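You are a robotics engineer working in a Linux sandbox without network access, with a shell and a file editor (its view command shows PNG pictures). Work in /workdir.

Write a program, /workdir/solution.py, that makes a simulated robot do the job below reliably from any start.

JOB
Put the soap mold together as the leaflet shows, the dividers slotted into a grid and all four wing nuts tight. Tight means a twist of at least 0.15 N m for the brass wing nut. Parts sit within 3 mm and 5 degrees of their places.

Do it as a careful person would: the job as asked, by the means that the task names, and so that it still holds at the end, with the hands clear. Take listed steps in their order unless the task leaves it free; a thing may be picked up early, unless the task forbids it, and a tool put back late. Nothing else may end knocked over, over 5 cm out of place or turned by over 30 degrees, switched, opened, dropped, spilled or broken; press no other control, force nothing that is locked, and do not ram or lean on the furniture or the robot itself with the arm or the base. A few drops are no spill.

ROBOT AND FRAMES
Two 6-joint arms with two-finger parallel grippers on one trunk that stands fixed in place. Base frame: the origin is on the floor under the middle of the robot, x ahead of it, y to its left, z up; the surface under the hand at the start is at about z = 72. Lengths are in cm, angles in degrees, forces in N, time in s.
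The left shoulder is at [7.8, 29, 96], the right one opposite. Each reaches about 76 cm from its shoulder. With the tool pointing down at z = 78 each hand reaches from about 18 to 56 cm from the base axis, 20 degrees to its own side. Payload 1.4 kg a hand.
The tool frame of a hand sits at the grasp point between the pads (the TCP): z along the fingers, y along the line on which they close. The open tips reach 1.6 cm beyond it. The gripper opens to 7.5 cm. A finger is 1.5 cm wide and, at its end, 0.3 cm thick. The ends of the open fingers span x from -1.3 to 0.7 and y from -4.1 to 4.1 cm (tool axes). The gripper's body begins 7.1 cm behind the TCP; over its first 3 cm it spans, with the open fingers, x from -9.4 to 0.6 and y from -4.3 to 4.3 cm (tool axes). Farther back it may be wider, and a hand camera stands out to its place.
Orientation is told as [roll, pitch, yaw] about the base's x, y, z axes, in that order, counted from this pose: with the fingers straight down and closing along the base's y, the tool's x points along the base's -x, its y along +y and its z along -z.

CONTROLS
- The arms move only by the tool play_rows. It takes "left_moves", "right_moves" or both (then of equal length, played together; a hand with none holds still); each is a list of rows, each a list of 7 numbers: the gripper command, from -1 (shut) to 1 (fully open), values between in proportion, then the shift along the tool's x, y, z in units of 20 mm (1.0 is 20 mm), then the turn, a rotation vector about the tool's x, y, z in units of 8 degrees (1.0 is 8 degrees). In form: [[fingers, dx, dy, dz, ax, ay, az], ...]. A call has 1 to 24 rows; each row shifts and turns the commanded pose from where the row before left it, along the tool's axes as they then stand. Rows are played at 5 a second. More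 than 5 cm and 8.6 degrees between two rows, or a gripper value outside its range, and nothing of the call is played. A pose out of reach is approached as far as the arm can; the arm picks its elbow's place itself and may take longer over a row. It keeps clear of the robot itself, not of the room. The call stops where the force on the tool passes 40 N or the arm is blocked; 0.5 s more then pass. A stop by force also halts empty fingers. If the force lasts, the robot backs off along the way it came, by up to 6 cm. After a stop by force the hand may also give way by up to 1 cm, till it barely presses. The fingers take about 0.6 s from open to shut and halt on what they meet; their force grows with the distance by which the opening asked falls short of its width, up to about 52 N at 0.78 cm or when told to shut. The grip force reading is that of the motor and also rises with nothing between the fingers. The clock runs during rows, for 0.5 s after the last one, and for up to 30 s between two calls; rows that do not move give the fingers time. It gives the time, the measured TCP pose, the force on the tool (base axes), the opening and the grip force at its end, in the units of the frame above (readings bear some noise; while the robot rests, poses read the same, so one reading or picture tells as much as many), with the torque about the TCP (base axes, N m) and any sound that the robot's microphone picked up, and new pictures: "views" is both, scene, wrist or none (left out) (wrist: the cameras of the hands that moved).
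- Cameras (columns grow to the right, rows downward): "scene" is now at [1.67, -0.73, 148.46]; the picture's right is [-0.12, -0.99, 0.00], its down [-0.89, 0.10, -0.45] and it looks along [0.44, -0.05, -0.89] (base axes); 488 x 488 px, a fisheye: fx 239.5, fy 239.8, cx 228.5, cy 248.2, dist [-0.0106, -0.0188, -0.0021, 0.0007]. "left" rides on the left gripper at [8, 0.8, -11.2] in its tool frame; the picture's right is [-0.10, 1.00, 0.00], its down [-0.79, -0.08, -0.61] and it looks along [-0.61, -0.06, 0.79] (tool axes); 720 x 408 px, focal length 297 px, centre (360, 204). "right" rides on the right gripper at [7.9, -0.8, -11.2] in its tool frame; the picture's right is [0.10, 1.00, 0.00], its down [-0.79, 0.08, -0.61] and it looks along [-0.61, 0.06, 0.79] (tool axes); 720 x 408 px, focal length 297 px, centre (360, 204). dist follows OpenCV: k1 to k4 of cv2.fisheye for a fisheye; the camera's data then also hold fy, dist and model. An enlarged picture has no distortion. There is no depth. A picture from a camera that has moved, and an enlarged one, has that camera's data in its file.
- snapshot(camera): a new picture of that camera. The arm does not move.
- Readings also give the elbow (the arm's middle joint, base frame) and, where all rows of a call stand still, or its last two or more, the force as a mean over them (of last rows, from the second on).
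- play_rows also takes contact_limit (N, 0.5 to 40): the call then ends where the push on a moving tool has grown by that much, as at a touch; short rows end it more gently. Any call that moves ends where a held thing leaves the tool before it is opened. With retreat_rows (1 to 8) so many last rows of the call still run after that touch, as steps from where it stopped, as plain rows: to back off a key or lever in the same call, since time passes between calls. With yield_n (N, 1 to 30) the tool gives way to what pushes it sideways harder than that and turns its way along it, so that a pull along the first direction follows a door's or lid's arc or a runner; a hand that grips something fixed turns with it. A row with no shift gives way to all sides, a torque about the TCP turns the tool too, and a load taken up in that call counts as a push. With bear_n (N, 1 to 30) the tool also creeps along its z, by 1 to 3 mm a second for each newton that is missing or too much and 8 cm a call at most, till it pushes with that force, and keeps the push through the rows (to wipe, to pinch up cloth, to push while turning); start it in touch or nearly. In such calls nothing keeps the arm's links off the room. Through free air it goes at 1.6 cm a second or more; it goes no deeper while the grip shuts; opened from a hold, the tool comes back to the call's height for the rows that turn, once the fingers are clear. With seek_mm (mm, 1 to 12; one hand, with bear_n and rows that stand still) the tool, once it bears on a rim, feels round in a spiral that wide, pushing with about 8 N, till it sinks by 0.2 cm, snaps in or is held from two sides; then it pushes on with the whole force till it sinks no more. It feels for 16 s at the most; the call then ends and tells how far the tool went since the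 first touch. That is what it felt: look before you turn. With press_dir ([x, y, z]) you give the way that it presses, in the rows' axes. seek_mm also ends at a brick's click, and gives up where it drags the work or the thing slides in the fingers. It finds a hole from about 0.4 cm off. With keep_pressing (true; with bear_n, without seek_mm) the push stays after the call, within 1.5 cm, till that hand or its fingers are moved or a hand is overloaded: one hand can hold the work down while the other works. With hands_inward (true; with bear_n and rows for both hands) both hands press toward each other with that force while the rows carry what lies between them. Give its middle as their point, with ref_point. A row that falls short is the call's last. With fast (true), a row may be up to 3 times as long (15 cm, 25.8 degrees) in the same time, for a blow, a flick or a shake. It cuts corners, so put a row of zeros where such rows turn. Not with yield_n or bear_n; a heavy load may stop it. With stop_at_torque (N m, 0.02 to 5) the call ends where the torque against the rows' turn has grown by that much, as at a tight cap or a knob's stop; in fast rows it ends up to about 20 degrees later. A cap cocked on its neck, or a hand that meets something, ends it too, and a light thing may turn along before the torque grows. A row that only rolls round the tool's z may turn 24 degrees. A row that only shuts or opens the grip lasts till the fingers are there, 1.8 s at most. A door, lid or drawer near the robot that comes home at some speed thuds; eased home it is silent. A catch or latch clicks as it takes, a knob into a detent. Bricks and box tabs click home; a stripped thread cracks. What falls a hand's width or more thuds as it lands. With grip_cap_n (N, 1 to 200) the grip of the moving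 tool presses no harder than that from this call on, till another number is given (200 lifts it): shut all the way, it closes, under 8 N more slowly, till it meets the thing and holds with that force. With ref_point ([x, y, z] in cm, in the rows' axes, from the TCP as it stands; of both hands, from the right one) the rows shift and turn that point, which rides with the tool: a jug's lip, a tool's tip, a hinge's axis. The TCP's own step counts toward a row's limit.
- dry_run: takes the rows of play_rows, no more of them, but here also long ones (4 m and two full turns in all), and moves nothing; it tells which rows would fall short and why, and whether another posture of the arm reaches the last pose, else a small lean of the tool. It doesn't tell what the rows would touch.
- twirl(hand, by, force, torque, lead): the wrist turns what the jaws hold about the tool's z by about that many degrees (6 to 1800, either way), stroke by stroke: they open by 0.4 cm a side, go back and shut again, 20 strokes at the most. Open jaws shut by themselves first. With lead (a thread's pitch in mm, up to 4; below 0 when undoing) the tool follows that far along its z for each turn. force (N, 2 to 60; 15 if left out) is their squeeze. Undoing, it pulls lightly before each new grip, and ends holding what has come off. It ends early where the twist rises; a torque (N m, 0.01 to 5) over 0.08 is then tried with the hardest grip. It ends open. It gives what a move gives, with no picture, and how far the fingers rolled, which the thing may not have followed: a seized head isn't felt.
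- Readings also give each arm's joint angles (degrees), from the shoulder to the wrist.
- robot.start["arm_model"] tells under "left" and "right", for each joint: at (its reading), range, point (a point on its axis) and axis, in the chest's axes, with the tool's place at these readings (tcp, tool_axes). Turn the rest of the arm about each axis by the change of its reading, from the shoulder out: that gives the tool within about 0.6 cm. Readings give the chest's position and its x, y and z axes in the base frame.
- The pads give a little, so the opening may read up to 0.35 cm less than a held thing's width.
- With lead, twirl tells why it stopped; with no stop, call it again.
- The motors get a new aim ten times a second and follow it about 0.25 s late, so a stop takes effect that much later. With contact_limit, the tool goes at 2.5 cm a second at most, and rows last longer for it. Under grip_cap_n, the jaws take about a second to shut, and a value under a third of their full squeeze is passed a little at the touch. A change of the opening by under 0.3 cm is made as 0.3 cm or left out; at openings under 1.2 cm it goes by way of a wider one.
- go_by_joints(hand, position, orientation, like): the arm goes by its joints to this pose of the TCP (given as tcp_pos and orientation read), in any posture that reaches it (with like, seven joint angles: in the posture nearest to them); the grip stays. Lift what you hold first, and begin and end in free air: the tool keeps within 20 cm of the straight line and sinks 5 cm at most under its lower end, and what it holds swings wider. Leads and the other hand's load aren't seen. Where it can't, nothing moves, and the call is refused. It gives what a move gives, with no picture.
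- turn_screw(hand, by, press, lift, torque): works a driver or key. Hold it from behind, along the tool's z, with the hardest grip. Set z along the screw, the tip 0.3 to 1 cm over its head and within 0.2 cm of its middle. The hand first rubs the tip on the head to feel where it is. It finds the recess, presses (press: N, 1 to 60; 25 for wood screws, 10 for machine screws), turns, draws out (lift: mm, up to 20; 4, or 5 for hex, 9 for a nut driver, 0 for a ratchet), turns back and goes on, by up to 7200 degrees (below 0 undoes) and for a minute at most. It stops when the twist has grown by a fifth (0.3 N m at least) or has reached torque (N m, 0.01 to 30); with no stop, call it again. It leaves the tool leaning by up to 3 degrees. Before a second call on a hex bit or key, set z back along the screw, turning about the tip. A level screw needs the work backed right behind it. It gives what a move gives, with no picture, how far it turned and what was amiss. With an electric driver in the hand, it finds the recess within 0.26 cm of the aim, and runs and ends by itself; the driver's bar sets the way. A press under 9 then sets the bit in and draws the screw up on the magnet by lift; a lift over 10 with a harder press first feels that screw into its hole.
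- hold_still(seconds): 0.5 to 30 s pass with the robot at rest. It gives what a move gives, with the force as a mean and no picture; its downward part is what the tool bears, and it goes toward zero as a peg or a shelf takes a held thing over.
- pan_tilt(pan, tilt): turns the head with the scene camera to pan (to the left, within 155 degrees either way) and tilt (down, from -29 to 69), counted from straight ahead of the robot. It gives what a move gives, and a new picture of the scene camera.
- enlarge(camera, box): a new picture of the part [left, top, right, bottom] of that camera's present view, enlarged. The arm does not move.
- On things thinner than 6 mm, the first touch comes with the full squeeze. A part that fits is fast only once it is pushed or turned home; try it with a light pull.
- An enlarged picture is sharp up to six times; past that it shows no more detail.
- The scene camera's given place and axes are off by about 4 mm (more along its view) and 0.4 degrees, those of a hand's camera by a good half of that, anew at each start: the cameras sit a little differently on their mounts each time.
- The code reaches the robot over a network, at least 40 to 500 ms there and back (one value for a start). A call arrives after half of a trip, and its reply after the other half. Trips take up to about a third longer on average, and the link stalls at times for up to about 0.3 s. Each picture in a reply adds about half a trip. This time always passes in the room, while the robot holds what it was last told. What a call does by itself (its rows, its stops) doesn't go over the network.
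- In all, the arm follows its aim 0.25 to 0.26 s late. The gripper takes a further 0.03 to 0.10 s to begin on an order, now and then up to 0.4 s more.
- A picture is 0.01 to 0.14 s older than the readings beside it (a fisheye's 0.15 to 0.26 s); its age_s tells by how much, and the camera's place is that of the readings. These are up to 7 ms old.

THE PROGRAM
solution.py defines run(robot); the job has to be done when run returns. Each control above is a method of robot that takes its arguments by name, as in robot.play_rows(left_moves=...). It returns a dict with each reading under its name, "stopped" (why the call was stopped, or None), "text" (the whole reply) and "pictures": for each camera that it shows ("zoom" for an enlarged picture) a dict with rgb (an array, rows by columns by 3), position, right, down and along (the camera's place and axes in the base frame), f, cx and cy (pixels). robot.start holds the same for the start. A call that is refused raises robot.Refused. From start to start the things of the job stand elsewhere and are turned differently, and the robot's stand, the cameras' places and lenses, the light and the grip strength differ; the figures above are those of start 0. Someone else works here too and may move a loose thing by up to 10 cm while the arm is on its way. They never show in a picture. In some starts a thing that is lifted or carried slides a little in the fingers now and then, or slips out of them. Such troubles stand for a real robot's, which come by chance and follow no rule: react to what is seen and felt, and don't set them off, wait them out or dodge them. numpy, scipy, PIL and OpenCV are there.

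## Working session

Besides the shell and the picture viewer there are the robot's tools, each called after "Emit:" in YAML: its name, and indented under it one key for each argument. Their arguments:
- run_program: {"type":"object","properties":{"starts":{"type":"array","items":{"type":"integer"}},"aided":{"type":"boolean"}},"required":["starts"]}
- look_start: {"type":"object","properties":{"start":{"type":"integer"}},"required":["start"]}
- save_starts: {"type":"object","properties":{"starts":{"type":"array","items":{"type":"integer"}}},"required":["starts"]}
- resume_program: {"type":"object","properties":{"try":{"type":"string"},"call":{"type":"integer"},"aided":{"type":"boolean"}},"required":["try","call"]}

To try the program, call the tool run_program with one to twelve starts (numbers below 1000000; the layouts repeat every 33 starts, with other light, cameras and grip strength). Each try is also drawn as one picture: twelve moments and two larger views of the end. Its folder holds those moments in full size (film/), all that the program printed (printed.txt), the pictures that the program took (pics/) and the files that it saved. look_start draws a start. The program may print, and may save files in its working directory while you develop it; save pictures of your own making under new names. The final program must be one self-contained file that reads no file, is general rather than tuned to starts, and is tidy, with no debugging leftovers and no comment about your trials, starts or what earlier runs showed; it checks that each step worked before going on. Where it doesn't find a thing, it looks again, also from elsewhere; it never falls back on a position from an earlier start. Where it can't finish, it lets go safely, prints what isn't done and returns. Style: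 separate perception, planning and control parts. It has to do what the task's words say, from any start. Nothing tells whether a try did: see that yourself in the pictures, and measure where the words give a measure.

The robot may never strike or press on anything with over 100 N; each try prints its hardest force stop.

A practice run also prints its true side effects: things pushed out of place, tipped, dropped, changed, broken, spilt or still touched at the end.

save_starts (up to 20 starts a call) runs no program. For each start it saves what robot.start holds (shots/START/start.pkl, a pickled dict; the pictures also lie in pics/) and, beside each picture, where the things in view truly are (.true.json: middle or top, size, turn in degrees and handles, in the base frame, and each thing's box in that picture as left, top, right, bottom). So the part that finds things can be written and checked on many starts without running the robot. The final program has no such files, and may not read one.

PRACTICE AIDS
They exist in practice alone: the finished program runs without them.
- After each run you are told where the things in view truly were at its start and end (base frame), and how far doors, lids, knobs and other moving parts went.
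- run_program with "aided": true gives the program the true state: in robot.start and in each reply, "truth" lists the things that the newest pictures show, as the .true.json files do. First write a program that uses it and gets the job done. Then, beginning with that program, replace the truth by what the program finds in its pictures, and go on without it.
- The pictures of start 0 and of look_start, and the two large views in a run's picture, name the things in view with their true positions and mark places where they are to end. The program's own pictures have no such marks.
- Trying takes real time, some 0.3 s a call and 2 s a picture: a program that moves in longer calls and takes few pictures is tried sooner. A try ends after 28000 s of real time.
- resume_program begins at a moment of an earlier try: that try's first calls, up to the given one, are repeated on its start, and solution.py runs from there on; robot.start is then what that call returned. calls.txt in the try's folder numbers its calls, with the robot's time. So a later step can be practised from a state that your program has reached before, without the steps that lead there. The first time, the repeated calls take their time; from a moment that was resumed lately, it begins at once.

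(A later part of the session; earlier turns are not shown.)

```bash
cd /workdir; cat dev/src/i_job.py
```

```text
# ======================================================================================
# The job
# ======================================================================================

ORDER = ("long wall", "short wall", "white divider", "green divider", "bar", "nut")     # as the leaflet shows


class Job:
    """Puts the mold together step by step; a step that goes wrong is looked into and tried again."""

    def __init__(self, robot):
        self.rig = Rig(robot)
        self.arms = self.rig.arms
        self.bench = self.hands = None
        self.pick = None                  # the last pick that was begun
        self.false_leads = []             # things as they were believed to be, but were not found by the hand

    def run(self):
        self.get_bearings()
        self.bring_base_near()
        for kind in ORDER:
            self.persist(lambda: self.fit_next(kind), 10 + 6 * len(seats_of(kind)))
        self.bench.tight = self.bench.tight[-1:]
        self.persist(self.tighten_next, 10)
        for arm in self.arms:
            self.hands.park(arm)

    def persist(self, step, tries):
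        """Repeats a step till it tells that it has nothing left to do."""
        last = Trouble("a step makes no headway")
        for _ in range(tries):
            try:
                if not step():
                    return
            except (Trouble, self.rig.robot.Refused) as trouble:
                last = trouble
                report("TROUBLE", trouble)
                self.recover(trouble)
        raise Trouble(str(last))

    # ---- finding things ----

    def get_bearings(self):
        """Finds the kit, learns the arms' errors from it, and checks each find with the hand cameras."""
        rig = self.rig
        rig.follow({arm: spaced(arm.side, [arm.joints, posture(PARKED, arm.side)], 3.5) for arm in self.arms})
        things = []
        for pan in (0, 12, -12):
            rig.aim_head(pan)
            views = rig.overview()
            things = survey(views)
            if sum(lacking(things).values()) < 4 and "base" not in lacking(things):
                break
        hand_views = calibrate(rig, things, views)
        rated = qualities(hand_views, things)
        report("survey", dict(lacking(things)), [(b.kind[:7], round(q, 2)) for b, q in rated.items() if q < 0.4])
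        things = [body for group in rigid_groups(things) for body in group
                  if min(rated.get(member, 1) for member in group) > LEAST_QUALITY]
        if rig.pan:
            rig.aim_head(0)
        for outlook in [[view] for view in hand_views] + [views]:
            if lacking(things):
                found = survey(outlook, things)
                if found: report("found", [(b.kind, b.position) for b in found])   # DEV
                things += self.borne_out(found, things, hand_views + views)
        if "base" in lacking(things):
            raise Trouble("the mold's base is not to be seen")
        self.bench = Bench(things)
        self.hands = Hands(rig, self.bench)
        if lacking(things).keys() - {"leaflet"}:
            self.search()
        save_state(rig, self.bench, "calibrated")

    @staticmethod
    def borne_out(found, known, views):
        """Those of some new finds that views from several places bear out, fitted to them."""
        kept = []
        for group in rigid_groups(found):
            targets = [body for body in group if body.kind not in ROUGH_KINDS] or group
            if fit(views, targets, resting_freedoms(group, 0.3, 2), known + found, gap=5.0).quality() > 0.3:
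                kept += group
        return kept

    def outlooks(self):
        """Views of the table from one place after another: from the head, then from the hands."""
        for arm in self.arms:
            self.hands.park(arm)
        yield self.rig.overview()
        for place, arm in itertools.product([PARKED] + LOOKOUTS, self.arms):
            self.hands.travel(arm, arm.model.tool(posture(place, arm.side)))
            self.hands.look(arm)
            yield self.hands.views

    def bias(self, body, missed):
        """A find is likelier near where a thing went missing, and less so where the hand has found nothing."""
        away = min([length(body.position - other.position) for other in missed if other.kind == body.kind], default=0)
        doubts = sum(lead.kind == body.kind and length(lead.position - body.position) < 1.5 for lead in self.false_leads)
        return -0.003 * np.clip(away - 12, 0, 25) - 0.03 * doubts

    def take_stock(self, views, suspect):
        """Checks all things against new views; gives the parts that are gone, and the groups that have moved."""
        bench, missed, moved = self.bench, [], []
        rated = qualities(views, bench.things)
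        for group in bench.groups():
            doubted = [body for body in group if body.kind in HANDLING and body not in bench.fitted
                       and (body is suspect or rated.get(body, 1) < 0.2) and all(arm.load is not body for arm in self.arms)]
            worth = np.mean([rated[body] for body in group if body in rated] or [1])
            if group[0].kind in HANDLING or worth >= (0.35 if suspect in group else 0.2):
                missed += doubted
            elif not find_moved(views, group, bench.things):
                missed += doubted
                moved += [group] * (group[0] is bench.base)
        report("lost", [(b.kind, round(rated.get(b, -1), 2)) for b in missed], [g[0].kind for g in moved])
        bench.things[:] = [body for body in bench.things if body not in missed]
        return missed, moved

    def find_fallen(self, table, kind, near):
        """Looks from three sides at the likeliest places for a part, however it lies; gives it in a list if found."""
        known, terrain, visited = self.bench.things, self.bench.terrain(), []
        evidence = [Evidence(view, kind, known, table) for view in table.views]
        places = [pose[:3, 3] for pose in likely_poses(evidence, kind, terrain, near)]
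        for place in places[:1] + [np.r_[near[:2], TABLE_Z + 3]] + places[1:]:
            if len(visited) < 3 and all(length(place - other) > 7 for other in visited):
                visited.append(place)
                views = self.hands.look_round(place)
                quality, body = identify_fallen(views, kind, known, table, terrain, place)
                report("  fallen", place, round(quality, 2), body and (body.position, body.pose[2, :3], short(true_of(body))))
                if quality > 0.35:
                    if kind.endswith("wall"):
                        face_grooves(views, body, known, 0.15)
                    return [body]
        return []

    def search(self, suspect=None):
        """Checks all things against new pictures, and looks for those that are not where they were."""
        bench = self.bench

        def add(finds):
            for body in finds:
                body.setbacks = [setback for old in missed if overlap(old, body) > 0 for setback in old.setbacks]
                bench.things.append(body)
                report("found", number, body.kind, body.position, body.pose[2, 2].round(1))

        for number, views in enumerate(self.outlooks()):
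            table = TableMap(views)
            if number == 0:
                missed, moved = self.take_stock(views, suspect)
                for body in missed:
                    if body.kind != "nut":
                        add(self.find_fallen(table, body.kind, body.position))
            else:
                moved = [group for group in moved if not find_moved(views, group, bench.things)]
            for kind, count in lacking(bench.things).items():
                if kind.endswith("rack"):
                    add(find_rack(table, kind, bench.things))
                elif kind in KIT.keys() & HANDLING.keys():
                    add(find_parts(table, kind, bench.things, count, lambda find: self.bias(find, missed)))
            if not moved and not lacking(bench.things).keys() - {"leaflet"}:
                return
        raise Trouble("not found: " + ", ".join([group[0].kind for group in moved] + list(lacking(bench.things))))

    def recover(self, trouble):
        """Gets the hands clear after a step has gone wrong, and looks anew where things may have moved."""
        hands, pick = self.hands, self.pick
        if pick:
            pick.body.setbacks.append((pick.arm, pick.grasp))
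        try:
            for arm in self.arms:
                self.get_clear(arm)
                if arm.load and not arm.load.kind.endswith("divider") and len(arm.load.setbacks) % 2 == 0 \
                        and (arm.load.kind == "nut" or from_top(inverse(arm.hold))):
                    self.put_aside(arm)
        except Trouble as further:
            report("FURTHER", further)
            trouble = further if isinstance(further, Astray) else trouble
        if isinstance(trouble, Astray):
            self.false_leads.append(Body(trouble.body.kind, trouble.body.pose))
            self.search(trouble.body)

    def put_aside(self, arm):
        """Sets a hand's load down where it is best taken again."""
        route = self.route(arm.load, self.bench.base.pose, None, [grown(footprint(self.bench.base), 3)])
        self.hands.set_down(arm, route.aside(arm).pose)

    def get_clear(self, arm):
        """Raises a hand from what it is at; a nut that is on its stud is left there."""
        if arm.load in self.bench.fitted:
            self.hands.release_nut(arm, 0.3)
        elif not arm.load and arm.opening < arm.width + 0.1 < 3.0:
            self.hands.let_go(arm, arm.width + 1.2)
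        if arm.tool[2, 3] < 86:
            self.hands.back_off(arm)

    # ---- moving parts ----

    def route(self, body, base_pose, later=None, keep_free=()):
        """The route to any free seat; nuts go to the far studs first, which only one arm reaches."""
        seats = self.bench.free_seats(body.kind, base_pose)
        if body.kind == "nut":
            seats = [seat for seat in seats if seat[0][0, 3] > base_pose[0, 3]] or seats
        return Route(self.arms, body, sum(seats, []), self.bench.terrain(body), later, keep_free)

    def move(self, routes):
        """Takes the part with the cheapest route one move further: into the mold, or to a better place or grasp."""
        hands, pick = self.hands, None
        arm = next((arm for arm in self.arms if arm.load), None)
        if arm:
            route = next(route for route in routes if route.body is arm.load)
        else:
            (cost, pick), route = min(((route.pick(), route) for route in routes), key=lambda option: option[0][0])
            report("plan", route.kind, round(cost, 2), route.body.position)
            cost += 2.0 * len(route.body.setbacks)
            if cost > 9:
                rival, drag = min((route.drag() for route in routes), key=lambda option: option[0])
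                report("  or drag", round(rival, 2))
                if rival < cost:
                    self.pick = None
                    return hands.drag(drag)
            if pick is None:
                raise Trouble(f"no way to take the {route.kind}")
            arm, self.pick = pick.arm, pick
            if not hands.take(pick):
                return
        move = route.move(arm)
        if move.purpose != "fit" and not (pick and pick.skewed and route.kind == "nut"):
            match = hands.look(arm, close=arm.load.position if route.kind == "nut" else None)
            report("  held", round(match.quality(arm.load), 2), pick and tw(pick.grasp, inverse(arm.hold)), short(true_of(arm.load)))
            move = route.move(arm)
        if move.purpose == "pass":
            hands.hand_over(arm, move.pose, move.grasp)
        elif move.purpose == "rest":
            hands.set_down(arm, move.pose)
            report("  true", short(true_of(route.body)))
        elif route.kind == "nut":
            hands.start_nut(arm, move.pose)
        else:
            hands.fit_in(arm, move.pose)
        if move.purpose == "fit": report("FITTED", route.kind, short(true_of(route.body))); save_state(self.rig, self.bench, route.kind.replace(" ", "_"))   # DEV
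        self.pick = None

    def bring_base_near(self):
        """Clears a way for the base and draws it to where the hands reach all of it."""
        bench = self.bench
        goal = base_goal(self.arms, bench.things, bench.base)

        def step():
            blocking = [arm.load for arm in self.arms if arm.load] or in_the_way(bench.things, bench.base, goal)
            if blocking:
                future = Body("base", goal)
                later = Terrain([future] + [b for b in bench.things if b is not bench.base and b not in blocking])
                keep_free = [grown(corridor(bench.base, goal), 2), grown(footprint(future), 4.5)]
                self.move([self.route(body, goal, later, keep_free) for body in blocking])
                return True
            if length(bench.base.position - goal[:3, 3]) < 3 and base_place_cost(self.arms, bench.base.pose) \
                    < base_place_cost(self.arms, goal) + 2:
                return False
            self.hands.draw_base(goal)
            return True

        self.persist(step, 30)
        save_state(self.rig, bench, "drawn")

    def fit_next(self, kind):
        """Makes one move toward having all parts of a kind in place; tells False once they are."""
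        bench = self.bench
        if not any(arm.load for arm in self.arms) and self.tighten_next():
            return True
        if not bench.free_seats(kind):
            return False
        if not bench.loose(kind):
            raise Trouble(f"a {kind} is missing")
        keep_free = [grown(footprint(bench.base), 3)]
        self.move([self.route(body, bench.base.pose, None, keep_free) for body in bench.loose(kind)])
        return True

    def tighten_next(self):
        """Tightens a nut that is on its stud and not known to be tight; tells False if there is none."""
        for nut in self.bench.fitted:
            if nut.kind == "nut" and nut not in self.bench.tight:
                arm = min(self.arms, key=lambda arm: stroke_cost(arm, nut.position)
                          + 0.5 * (length(arm.tool[:3, 3] - nut.position) > 4))
                self.hands.tighten(arm, nut)
                self.bench.tight.append(nut)
                report("TIGHT", short(true_of(nut))); save_state(self.rig, self.bench, "tight")   # DEV
                return True
        return False

    # ---- ending early ----

    def give_up(self, trouble):
        """Puts down what is held, takes the hands away and tells what is not done."""
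        for arm in self.arms if self.hands else ():
            try:
                self.get_clear(arm)
                if arm.load:
                    self.put_aside(arm)
                self.hands.park(arm)
            except (Trouble, self.rig.robot.Refused) as further:
                print("While letting go:", further)
        left = [f"{len(self.bench.free_seats(kind))} x {kind}" for kind in ORDER
                if self.bench.free_seats(kind)] if self.bench else ["all parts"]
        slack = 4 - len(self.bench.tight) if self.bench else 4
        print(f"Not done, because {trouble}. Still to fit: {', '.join(left) or 'nothing'}; nuts not tight: {slack}.")


def run(robot):
    job = Job(robot)
    try:
        job.run()
        print("The mold is together and all four wing nuts are tight.")
    except (Trouble, robot.Refused) as trouble:
        job.give_up(trouble)
```

```bash
cd /workdir; cat dev/src/h_skills.py
```

```text
# ======================================================================================
# Control: taking, setting down and fitting parts
# ======================================================================================

HOVER = 0.5                  # how high a part is held over what it is to go into
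TAPS, TAPS_PER_LOOK = 48, 8
THREAD, LEAD_IN = 0.1, 0.45  # the studs' pitch, and how far a nut sinks over a stud before its thread takes
TIGHT = 0.26                 # the twist, in N m, at which a nut is left
WING_ROOM = 4.6              # an opening at which the fingers pass round a nut's wings


class Astray(Trouble):
    """A thing is not where it was believed to be."""

    def __init__(self, body, what):
        super().__init__(f"the {body.kind} {what}")
        self.body = body


class Bench:
    """What is known of the things on the table."""

    def __init__(self, things):
        self.things, self.fitted, self.tight = things, [], []
        self.base = next(body for body in things if body.kind == "base")

    def groups(self):
        """Bodies that move together."""
        mold = [self.base] + self.fitted
        return [mold] + rigid_groups([body for body in self.things if body not in mold])

    def loose(self, kind):
        return [body for body in self.things if body.kind == kind and body not in self.fitted]

    def free_seats(self, kind, base_pose=None):
        base_pose = self.base.pose if base_pose is None else base_pose
        taken = [apply(inverse(self.base.pose), body.position) for body in self.fitted if body.kind == kind]
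        return [[base_pose @ pose for pose in seat] for seat in seats_of(kind)
                if all(length(seat[0][:2, 3] - place[:2]) > 1.5 for place in taken)]

    def terrain(self, *without):
        return Terrain([body for body in self.things if body not in without])


def clamped(hold, kind):
    """A part's pose in the tool's axes once the jaws have centred it and turned it square to themselves.

    If the part is the same either way up, the side that the hand comes from is its top.
    """
    if kind in REVERSIBLE and hold[2, 2] > 0.5:
        hold = hold @ END_OVER_END
    normal = hold[:3, 2 if pinches(inverse(hold)) else 1]
    aim = Y * np.sign(normal[1])
    hold = twisted(hold, np.r_[0, 0, 0, unit(np.cross(normal, aim)) * angle_between(normal, aim)], GRIP_POINT)
    return shifted(hold, -Y * apply(hold, Z * HUB_HEIGHT / 2 * (kind == "nut"))[1])


def play_of(load, tool, eye):
    """How a part may be off in the fingers. A nut is too small to show how far it is from the camera."""
    if load.kind == "nut":
        sight = tool_axes(apply(load.pose, Z) - eye, tool[:3, 1])
        return np.hstack([spread_of((0.25, 0.04, 0), 0, sight), spread_of(0, (2, 3, 5), tool[:3, :3])])
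    shift, pitch = (0.15, 1.2) if load.kind == "green divider" else (0.3, 3.0)
    return spread_of((shift, 0.04, shift), (0.4, pitch, 0.4), tool[:3, :3])


def feet(body, pose=None):
    """The two ends of a part's lower edge."""
    reach = 0.0 if body.kind == "nut" else body.shape.high[0] - 1.0
    return apply(body.pose if pose is None else pose, [(x, 0, body.shape.low[2]) for x in both(reach)])


class Hands:
    """The robot's ways of handling parts, each checked by sight and by feel."""

    def __init__(self, rig, bench):
        self.rig, self.bench = rig, bench
        self.views = []                   # the pictures of the last look

    # ---- looking ----

    def look(self, arm, unsure=None, slack=(0.4, 3), wide=None, close=None):
        """Fits the hand, its load and the things near it to new pictures.

        A body that is unsure may be off by the slack, in cm and degrees. Wide is a point to show with the head
        camera too, close one to enlarge.
        """
        if arm.stretched:
            self.rig.pause(1.0)
        trim, hold, arm.trim = arm.trim, arm.hold, np.eye(4)
        if arm.load:
            arm.take_hold(arm.load, arm.settled_hold)
        self.views = [self.rig.hand_view(arm)] + ([self.rig.close_view(arm, close, 7)] if close is not None else [])
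        riders = len(self.views)
        if wide is not None:
            self.views.append(self.rig.head_view_of(wide, 36))
        hand = Body("robot", arm.tool, PALM)
        movers = [hand] + self.views + self.bench.things
        before, outcomes = [mover.pose for mover in movers], []
        for doubt in (1, 3):
            set_poses(movers, before)
            match = self._match(arm, hand, riders, unsure, slack, doubt)
            qualities = [match.quality(*some) for some in ([], [arm.load], [unsure]) if match.expected(*some) > 10] or [0]
            outcomes.append((np.mean(qualities) / doubt ** 0.15, match, [mover.pose for mover in movers]))
            if min(qualities) > 0.4:
                break
        _, match, poses = max(outcomes, key=lambda outcome: outcome[0])
        if match.quality() > 0.15:
            set_poses(movers, poses)
            trim = hand.pose @ inverse(arm.model.tool(arm.true_joints))
            hold = inverse(hand.pose) @ arm.load.pose if arm.load else None
        else:
            set_poses(movers, before)
        arm.trim, arm.hold = trim, hold
        if arm.load:
            slide = twist_between(arm.settled_hold, hold)
            if length(slide[:3]) > 0.4 or length(slide[3:]) > 4 * DEG:
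                arm.take_hold(arm.load, hold)
        return match

    def _match(self, arm, hand, riders, unsure, slack, doubt):
        """Fits first the hand to the things round it, then its load, then all together.

        The first views ride on the hand. They say little about their own distance, which is left to the arm's model.
        """
        views, things, load = self.views, self.bench.things, [arm.load] if arm.load else []
        groups = [[body for body in group if body is not arm.load] for group in self.bench.groups()]
        groups = [group for group in groups
                  if any(b.kind not in ROUGH_KINDS and length(b.position - hand.position) < 32 for b in group)]
        targets = [body for group in groups for body in group if body.kind not in ROUGH_KINDS]
        sight = tool_axes(hand.position - views[0].eye, hand.pose[:3, 1])
        main = [Freedom(views[:riders] + [hand] + load, hand.position, doubt * spread_of((0.25, 0.25, 0.03), 0.5, sight))]
        main += [freedom for group in groups if unsure in group for freedom in resting_freedoms(group, *slack)]
        main += [Freedom([view], view.eye, spread_of(0.15, 0.15)) for view in views[riders:]]
        others = [sliding(group, 0.15, 4 if group[0].kind == "nut" else 0.5) for group in groups if unsure not in group]
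        fit(views, targets, main, things, searches=2 + (doubt > 1), gap=6.0)
        if load:
            main.append(Freedom(load, apply(hand.pose, GRIP_POINT),
                                play_of(arm.load, hand.pose, views[0].eye) * doubt ** 0.7))
            fit(views, load, main[-1:], things, searches=2, gap=4.0)
        return fit(views, load + targets, main + others, things, searches=0, gap=5.0)

    def look_round(self, point):
        """Views of a place from the head and from two more sides."""
        views = []
        for _ in range(2):
            eyes = [view.eye for view in views] or [self.rig.fisheye["position"]]
            arm, tool = viewpoint([arm for arm in self.rig.arms if not arm.load], self.bench.terrain(), point, eyes)
            arm.opening = FULL_OPENING
            if not views:
                self.park(arm)
                self.park(self.other(arm))
                views.append(self.rig.head_view_of(point, 44))
            self.travel(arm, tool)
            self.look(arm)
            views.append(self.views[0])
        return views

    def inspect(self, arm, body):
        """Finds out just how a body near the hand rests on the table."""
        believed, things = body.pose, self.bench.things
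        if body.kind == "nut":
            quality = self.look(arm, body, (0.4, 10), close=body.position).quality(body)
            if quality < 0.4:
                others = [other for other in things if other is not body]
                spot = brass_near(self.views, apply(believed, 0.85 * Z), others)
                rival, nut = identify_nut(self.views, spot, others, 0.3)
                report("  identify", round(rival, 2), nut.pose[2, 2].round(2), nut.position - believed[:3, 3])
                if rival > quality:
                    quality, body.pose = rival, nut.pose
        else:
            quality = self.look(arm, body, (0.4, 2.5), wide=body.position).quality(body)
            group = next(group for group in self.bench.groups() if body in group)
            if quality > 0.6 * LEAST_QUALITY and find_lengthwise(self.views, group, body, things):
                report("  lengthwise", round(quality, 2), body.position - believed[:3, 3])
                quality = self.look(arm, body, (0.4, 2.5), wide=body.position).quality(body)
        report("  inspect", round(quality, 2))
        if quality < LEAST_QUALITY:
            body.pose = believed
            raise Astray(body, "is not where it was")
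        if body.kind.endswith("wall"):
            face_grooves(self.views, body, things)

    # ---- moving ----

    def _check(self, arm, done):
        if arm.load and (arm.width < 0.12 or "left the tool" in (self.rig.stop or "")):
            body, arm.load, arm.hold = arm.load, None, None
            raise Astray(body, "has slipped out of the fingers")
        if not done:
            raise Trouble(f"the {arm.hand} arm was stopped: {self.rig.stop}")

    def line(self, arm, *goals, **options):
        self._check(arm, self.rig.line(arm, *goals, **options))

    def other(self, arm):
        return next(other for other in self.rig.arms if other is not arm)

    def _fly(self, arm, joints):
        other = self.other(arm)
        obstacles = [body for body in self.bench.things if body is not arm.load]
        if not other.parked:
            obstacles += gripper_bodies(other.tool, other.width) + other.links()[-1:]
        for _ in range(3):
            legs = way_through_air(arm, Terrain(obstacles), joints)
            path = [step for leg, pace in zip(legs, (2.0, 3.0, 2.0)) if np.abs(leg[-1] - leg[0]).max() > 0.002
                    for step in spaced(arm.side, leg, pace)]
            done = not path or self.rig.follow({arm: path})
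            if self.rig.stop != OUT_OF_REACH:
                break
        self._check(arm, done)

    def park(self, arm):
        if not arm.parked:
            arm.trim = np.eye(4)
            self._fly(arm, posture(PARKED, arm.side))

    def travel(self, arm, tool, alone=True):
        """Takes a hand through the air to a pose, with the other arm out of the way."""
        if alone:
            self.park(self.other(arm))
        if length(arm.tool[:3, 3] - tool[:3, 3]) > 8:
            arm.trim = np.eye(4)
        self._fly(arm, arm.joints_for(tool))

    def back_off(self, arm, distance=3.5):
        """Draws the hand up from where it is, leaning toward its own axis as far as the reach asks."""
        tool = arm.tool
        for lean in (0.5, 1, 3):
            goal = shifted(tool, distance * unit(Z - lean * tool[:3, 2]))
            if joint_margin(arm.joints_for(goal)) > 0:
                break
        self.line(arm, goal)

    def let_go(self, arm, opening):
        arm.load = arm.hold = None
        self.rig.set_opening([arm], opening)

    # ---- taking and setting down ----

    def take(self, pick):
        """Takes a body and lifts it a little. Tells False if a look has shown that the pick must be planned anew."""
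        arm, body, rig = pick.arm, pick.body, self.rig
        arm.opening = pick.opening
        self.travel(arm, pick.before(pick.tool))
        planned, small = level_pose(body), body.kind == "nut"
        self.inspect(arm, body)
        report("take", arm.hand, body.kind, tw(planned, body.pose), "skew", pick.skew / DEG)
        change = twist_between(planned, level_pose(body))
        if length(change[:3]) > 1.0 or length(change[3:]) > 12 * DEG:
            return False
        tool = pick.tool
        thin = body.kind.endswith("divider") and pinches(pick.grasp)
        self.line(arm, pick.before(tool), shifted(tool, Z * (0.15 if small else 0.4 if thin else 0)), pace=1.0)
        if thin:
            self.touch_down(arm, tool, 1.5)
        if small:
            rig.settle(arm, tool, FINGER_TIP, [0.12, 0.25, 0.07] + [2 * DEG] * 3, 4)
        report("  down", (inverse(tool) @ arm.tool)[:3, 3], tw(tool, arm.tool)[2:])
        if pick.skew.any() or body.fallen:
            rig.set_opening([arm], 0, grip_cap_n=6)
        rig.set_opening([arm], 0, grip_cap_n=200)
        report("  shut", arm.width, (inverse(tool) @ arm.tool)[:3, 3])
        surplus = 0 if pick.skewed else arm.width - grip_width(body.kind, pick.grasp)
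        if arm.width < 0.12 or not -0.4 < surplus < (0.05 if small else 0.4):
            self.let_go(arm, pick.opening)
            self.back_off(arm)
            raise Astray(body, "did not come to sit well in the fingers")
        turned = twisted(body.pose, np.r_[0, 0, 0, pick.skew], apply(tool, GRIP_POINT))
        arm.take_hold(body, clamped(inverse(arm.tool) @ turned, body.kind))
        self.line(arm, shifted(arm.tool, Z * 2.0), pace=0.8)
        return True

    def touch_down(self, arm, tool, newtons=4.0):
        """Lowers the hand past a pose till it stays behind its command, because it or its load has met the table."""
        press = min(arm.press_depth(newtons), 0.5)
        for depth in press + np.array([0.1, 0.35, 0.6, 0.85]):
            self.line(arm, shifted(tool, -Z * depth), pace=0.3, free=False)
            report("  touch", round(depth, 2), round(arm.tool[2, 3] - tool[2, 3], 2), self.rig.reply[arm.hand + "_ft_force"])
            if arm.tool[2, 3] - (tool[2, 3] - depth) > max(0.6 * press, 0.2):
                return

    def set_down(self, arm, rest):
        """Sets the load down on the table and finds out how it has come to rest."""
        body, grasp = arm.load, inverse(arm.hold)
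        tool = resting_tools(body.kind, rest[None], grasp[None])[0, 0]
        self.travel(arm, shifted(tool, Z * 2.0))
        self.line(arm, shifted(tool, Z * 0.4), pace=0.8)
        self.touch_down(arm, tool)
        report("  set", tw(tool, arm.tool))
        landed = body.pose
        if pinches(grasp) and rest[2, 2] > 0.9:
            self.let_go(arm, arm.width + 0.7)
            away = -unit(tool[:3, 2] * (1, 1, 0))
            self.line(arm, shifted(arm.tool, 2.0 * away + 0.3 * Z), pace=0.4, free=False)
        else:
            self.let_go(arm, min(arm.width + 2.0, FULL_OPENING))
        self.back_off(arm)
        body.pose = shifted(rest, (landed[:3, 3] - rest[:3, 3]) * (1, 1, 0))
        planned = body.pose
        self.inspect(arm, body)
        report("  lies", tw(planned, body.pose))

    def drag(self, drag):
        """Presses the shut fingers on a body, draws it along and finds out how it has come to rest."""
< truncated lines 306-392 >
...h), arm.side) > 0)).sum()
                           for arm, path in paths.items())
                if good == 0 or not rig.follow({arm: list(path[:good]) for arm, path in paths.items()}, free=False):
                    break
                studs = [apply(arm.tool @ inverse(holds[arm]), (-STUD_X, arm.side * STUD_Y, STUD_TOP - 3)) for arm in rig.arms]
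                yaw = np.arctan2(*(studs[0] - studs[1])[1::-1]) - np.pi / 2
                base.pose = flat(*np.mean(studs, 0)[:2], TABLE_Z, yaw) @ frame(X * STUD_X)
                if good < len(poses) or length(base.position - goal[:3, 3]) < 0.6:
                    break
            for arm in rig.arms:
                report("drawn", tw(goal @ holds[arm], arm.tool), rig.reply[arm.hand + "_ft_force"])
            rig.follow({arm: [arm.joints] for arm in rig.arms}, free=False)
        rig.set_opening(rig.arms, 2.6)
        for arm in rig.arms:
            self.line(arm, shifted(arm.tool, Z * 5.5))
        planned = base.pose
        match = self.look(rig.arms[0], base, (0.4, 1), wide=base.position)
        report("base", round(match.quality(base), 2), tw(planned, base.pose), tw(goal, base.pose))

    # ---- fitting ----

    def over(self, seat, height, offset=(0, 0)):
        """The pose at a height over a seat that is given in the base's axes."""
        return shifted(self.bench.base.pose @ seat, np.r_[offset, height])

    def height_over(self, body, seat):
        """How high the higher end of a part is over its seat."""
        return float((feet(body) - feet(body, self.over(seat, 0)))[:, 2].max())

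    def align(self, arm, seat, height):
        """Brings the load near a place over its seat and finds out just where it is."""
        body, base = arm.load, self.bench.base
        for _ in range(4):
            match = self.look(arm, base, (0.2, 0.5), wide=0.6 * body.position + 0.4 * base.position,
                              close=body.position if body.kind == "nut" else None)
            miss = feet(body) - feet(body, self.over(seat, height))
            report("  align", round(match.quality(body), 2), round(match.quality(base), 2), miss.ravel(), tw(inverse(arm.hold), self.grasp)[[0, 2, 4]], truth_miss(self, arm), arm.joints[2] / DEG // 1)
            if match.quality(base, *self.bench.fitted) < LEAST_QUALITY:
                raise Astray(base, "is not where it was")
            if match.quality(body) < 0.6 * LEAST_QUALITY:
                raise Trouble(f"the {body.kind} does not sit in the fingers as it should")
            if body.kind.endswith("wall") and face_grooves(self.views, body, self.bench.things, 0.4):
                arm.take_hold(body, inverse(arm.tool) @ body.pose)
                raise Trouble(f"the {body.kind} faces the wrong way")
            if np.abs(miss).max() < 0.8:
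                return
            self.line(arm, self.over(seat, height) @ inverse(arm.hold), pace=0.8)

    def tap(self, arm, seat, level, search):
        """Lifts the load just clear of a level at which it meets the mold and lowers it; tells if it has gone in."""
        body, aim = arm.load, search.aim()
        enough, lever = 0.22 if body.kind == "nut" else 0.55, body.shape.high[0] - 1.0
        tool = self.over(seat, level + aim[2], aim[:2]) @ flat(0, 0, 0, aim[3] / lever) @ inverse(arm.hold)
        way = [shifted(arm.tool, Z * max(tool[2, 3] + HOVER - arm.tool[2, 3], 0))]
        self._check(arm, self.rig.land(arm, way + [shifted(tool, Z * HOVER * share) for share in (1, 1, 0.5, 0)], 2.0))
        ends = feet(body) - feet(body, self.over(seat, level))
        landing = np.r_[ends.mean(0), (ends[1] - ends[0]) @ body.pose[:3, 1] / 2]
        for newtons, least in ((2.5, 0.12), (3.0, 0.3), (3.0, 0.45), (0, np.inf)):
            sunk = level + search.height - self.height_over(body, seat)
            if not least < sunk < enough:
                break
            self._check(arm, self.rig.press(arm, newtons))
        report("  tap", sunk > enough, aim + search.drift, search.drift, landing, round(sunk, 2), truth_miss(self, arm))
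        if sunk < enough:
            search.missed(aim, landing)
        else:
            search.landing = aim, landing
        return sunk > enough

    def enter(self, arm, seat):
        """Taps about over a seat till the load goes in; gives how much higher than believed the seat is felt to be.

        A green divider goes in twice: with its own slots, and then into those of the white ones.
        """
        kind = arm.load.kind
        levels = [HANDLING[kind].level] + [DIVIDER_HEIGHT / 2] * (kind == "green divider")
        self.grasp = inverse(arm.hold)   # DEV
        self.travel(arm, self.over(seat, levels[0] + 1.1) @ inverse(arm.hold))
        self.align(arm, seat, levels[0] + 0.8)
        search = SeatSearch(unit(arm.tool[:3, 3] - self.views[0].eye), kind != "nut")
        for number in range(1, TAPS):
            if not self.tap(arm, seat, levels[0], search):
                if number % TAPS_PER_LOOK == 0:
                    self.lower(arm, seat, levels[0] + search.height + 0.8)
                    self.align(arm, seat, levels[0] + search.height + 0.8)
            elif len(levels) > 1:
                levels.pop(0)
                self.lower(arm, seat, levels[0] + search.height + HOVER + 0.2)
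            elif kind != "nut" or self.catch_thread(arm, seat):
                return search.height
            else:
                search.missed(*search.landing)
        self.lower(arm, seat, HANDLING[kind].level + 1.3)
        raise Trouble(f"the {kind} does not go into its seat")

    def lower(self, arm, seat, height, wiggle=0.0):
        """Lowers the load to a height over its seat; with a wiggle, it also leads it round in circles there."""
        goal, angles = self.over(seat, height), np.linspace(0, 4 * np.pi, 17)
        sizes = wiggle * np.sin(angles / 4) ** 0.5 if wiggle else []
        poses = [goal] + [goal @ flat(size * np.cos(angle), size * np.sin(angle), 0, 0.1 * size * np.sin(1.5 * angle))
                          for size, angle in zip(sizes, angles)]
        tools = np.array(poses) @ inverse(arm.hold)
        path = self.rig.line_path(arm, tools[:1], 0.6) + list(arm.joints_for(tools)[1:])
        self._check(arm, self.rig.follow({arm: path}, free=False))

    def push_home(self, arm, seat):
        """Lowers a load that has gone in onto its seat; where it sticks, it is eased and tried again."""
        body, top = arm.load, HANDLING[arm.load.kind].level
        for wiggle, enough in ((0, 0.35), (0, 0.35), (0.4, 0.9), (0.7, 0.9), (0.7, 0.9), (1.0, 0.9)):
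            self.lower(arm, seat, max(self.height_over(body, seat) - 2.0, -0.4) if wiggle else -0.4, wiggle)
            height = self.height_over(body, seat)
            report("  home", wiggle, (feet(body) - feet(body, self.over(seat, 0))).ravel(), self.rig.reply[arm.hand + "_ft_force"], truth_miss(self, arm))
            if height < enough:
                return True
            if not wiggle:
                self.lower(arm, seat, min(height + 0.5, top - 0.5))
        return False

    def sight_in_mold(self, arm, body):
        """A copy of a fitted part as new pictures show it: at its believed height, unless another fits clearly better."""
        bench, small = self.bench, body.kind == "nut"
        others = [other for other in bench.things if other is not body]
        for again in (False, True):
            if again:
                self.travel(arm, shifted(arm.tool, Z * 4 + Y * 5 * arm.side))
            match = self.look(arm, bench.base, (0.2, 0.5), wide=None if small and not again else bench.base.position,
                              close=body.position if small else None)
            if match.quality(bench.base, *bench.fitted) < LEAST_QUALITY:
                raise Astray(bench.base, "is not where it was")
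            rated = []
            for rise, doubt in ((0, 0.0), (0.3, 0.12)):
                seen = Body(body.kind, body.pose)
                spread = spread_of((0.03, 0.03, 0.03 + rise), (0, 0, 8) if small else (0, 0.1 + 4 * rise, 0), body.pose[:3, :3])
                quality = fit(self.views, [seen], [Freedom([seen], seen.position, spread)], others, 2, 3.0).quality()
                rated.append((quality - doubt, seen))
            quality, seen = max(rated, key=lambda pair: pair[0])
            report("  seen", [(round(q, 2), round(b.position[2] - body.position[2], 2)) for q, b in rated], round(tw(body.pose, seen.pose)[5]))
            if quality > 0.6 * LEAST_QUALITY:
                return seen
        bench.fitted.remove(body)
        raise Astray(body, "has not stayed in the mold")

    def fit_in(self, arm, goal):
        """Lowers the load into its seat, lets go of it and checks that it sits there."""
        body, seat = arm.load, inverse(self.bench.base.pose) @ goal
        felt = shifted(seat, Z * self.enter(arm, seat))
        for _ in range(3):
            if not self.push_home(arm, felt):
                self.lower(arm, felt, HANDLING[body.kind].level + 1.3)
                raise Trouble(f"the {body.kind} sticks on the way to its seat")
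            grasp = inverse(arm.hold)
            self.let_go(arm, arm.width + 1.2)
            body.pose = self.over(seat, 0)
            self.bench.fitted.append(body)
            self.back_off(arm)
            seen = self.sight_in_mold(arm, body)
            if self.height_over(seen, seat) < 0.3:
                return
            self.travel(arm, shifted(seen.pose @ grasp, Z * 3))
            self.line(arm, seen.pose @ grasp, pace=0.8)
            self.grip(arm, body, seen.pose)
            self.bench.fitted.remove(body)
            felt = seat
        raise Trouble(f"the {body.kind} does not stay down in its seat")

    def grip(self, arm, body, pose):
        """Shuts the fingers on a part in the mold."""
        self.rig.set_opening([arm], 0)
        if not abs(arm.width - HANDLING[body.kind].thickness) < 0.28:
            self.let_go(arm, HANDLING[body.kind].thickness + 1.2)
            raise Trouble(f"the fingers did not close well on the {body.kind} in the mold")
        arm.take_hold(body, clamped(inverse(arm.tool) @ pose, body.kind))

    # ---- screwing ----

    def wind(self, arm, axis, angle, newtons=0.0, step=7.5 * DEG, **options):
        """Turns the hand about an upright axis, bearing down a little; tells whether the twist has stopped it."""
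        shares = np.linspace(0, 1, int(abs(angle) / step) + 2)[1:]
        path = arm.joints_for(np.array([twisted(arm.tool, np.r_[0, 0, 0, Z * angle * share], axis) for share in shares]))
        if joint_margin(path).min() < -1 * DEG:
            raise Trouble(f"the {arm.hand} arm cannot turn round the stud")
        commands = [command + Chain(joints, arm.side).bend(-Z * newtons)
                    for command, joints in zip(arm.commands_along(path), path)]
        done = self.rig.send({arm: commands}, **options)
        resisted = "torque grew" in (self.rig.stop or "")
        self._check(arm, done or resisted)
        return resisted

    def catch_thread(self, arm, seat):
        """Gives a nut on a stud's tip half a turn, and tries with a light pull whether its thread has taken."""
        nut, axis = arm.load, self.over(seat, 0)[:3, 3]
        start = yaw_of(arm.tool)
        cocked = self.wind(arm, axis, -190 * DEG, newtons=2.0, stop_at_torque=0.2)
        low = nut.position[2]
        if not cocked:
            self._check(arm, self.rig.press(arm, -max(4.0, 0.9 / Chain(arm.joints, arm.side).give(Z))))
        report("  catch", cocked, round(low - axis[2], 2), round(nut.position[2] - low, 2), truth_miss(self, arm))
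        if not cocked and nut.position[2] - low < 0.3:
            self.rig.follow({arm: [arm.joints]}, free=False)
            return True
        self.wind(arm, axis, (start - yaw_of(arm.tool)) % (2 * np.pi), newtons=-1.0)
        self.lower(arm, seat, HANDLING["nut"].level + 0.8)
        return False

    def regrip(self, arm, nut, look):
        """Takes a nut on its stud by the hub, with the wrist wound back; gives the turn that a stroke can make."""
        axis = nut.position
        start = yaw_of(stroke_start(arm, axis))
        short = (start - yaw_of(nut.pose) + 10 * DEG) % np.pi - 10 * DEG
        tool = flat(*axis, start - short) @ HUB_GRASP
        arm.opening = WING_ROOM
        if length(arm.tool[:3, 3] - tool[:3, 3]) < 1.5:
            self.wind(arm, axis, (yaw_of(tool) - yaw_of(arm.tool) + 30 * DEG) % (2 * np.pi) - 30 * DEG)
        else:
            self.travel(arm, shifted(tool, Z * 2.5))
        grasp = inverse(nut.pose) @ tool
        if look:
            nut.pose = self.sight_in_mold(arm, nut).pose
            nut.pose[2, 3] = max(nut.position[2], TABLE_Z + NUT_SEAT)
        miss = twist_between(arm.tool, nut.pose @ grasp)
        if length(miss[:3]) > 1.0 or length(miss[3:]) > 5 * DEG:
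            self.line(arm, nut.pose @ grasp, pace=0.8)
        self.rig.settle(arm, nut.pose @ grasp, FINGER_TIP, [0.12, 0.2, 0.1] + [2 * DEG] * 3, 3)
        self.grip(arm, nut, nut.pose)
        return short - np.pi

    def release_nut(self, arm, height):
        """Lets go of a nut that is on a stud, at about a height over its seat."""
        nut = arm.load
        self.let_go(arm, WING_ROOM)
        seat = min((self.over(seat[0], max(height, 0))[:3, 3] for seat in seats_of("nut")),
                   key=lambda place: length(place - nut.position))
        nut.pose = flat(*seat, yaw_of(nut.pose))
        if nut not in self.bench.fitted:
            self.bench.fitted.append(nut)

    def start_nut(self, arm, goal):
        """Brings the held nut onto a stud's thread."""
        self.enter(arm, inverse(self.bench.base.pose) @ goal)
        self.release_nut(arm, HANDLING["nut"].level - LEAD_IN - THREAD / 2)

    def tighten(self, arm, nut):
        """Turns a nut down by half turns till it resists, and tries once more, slowly, that it does."""
        for stroke in range(24):
            angle = self.regrip(arm, nut, look=stroke % 4 == 0)
            axis, yaw = nut.position.copy(), yaw_of(arm.tool)
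            resisted = self.wind(arm, axis, angle, stop_at_torque=TIGHT)
            first = yaw_of(arm.tool)   # DEV
            tight = resisted and self.wind(arm, axis, -16 * DEG, step=1.5 * DEG, stop_at_torque=TIGHT)
            turned = (yaw - yaw_of(arm.tool) + 0.2) % (2 * np.pi) - 0.2
            if resisted: report("  stroke", stroke, round(turned / DEG), round(wrap(first - yaw_of(arm.tool)) / DEG), tight, true_of(nut) and true_of(nut)["foot_top_z"])   # DEV
            self.release_nut(arm, axis[2] - TABLE_Z - NUT_SEAT - THREAD * turned / (2 * np.pi))
            if tight:
                self.back_off(arm, 2.5)
                if self.sight_in_mold(arm, nut).position[2] > TABLE_Z + NUT_SEAT + 0.3:
                    raise Trouble("a nut binds before it is down on its bar")
                return
        raise Trouble("a nut does not come tight")
```

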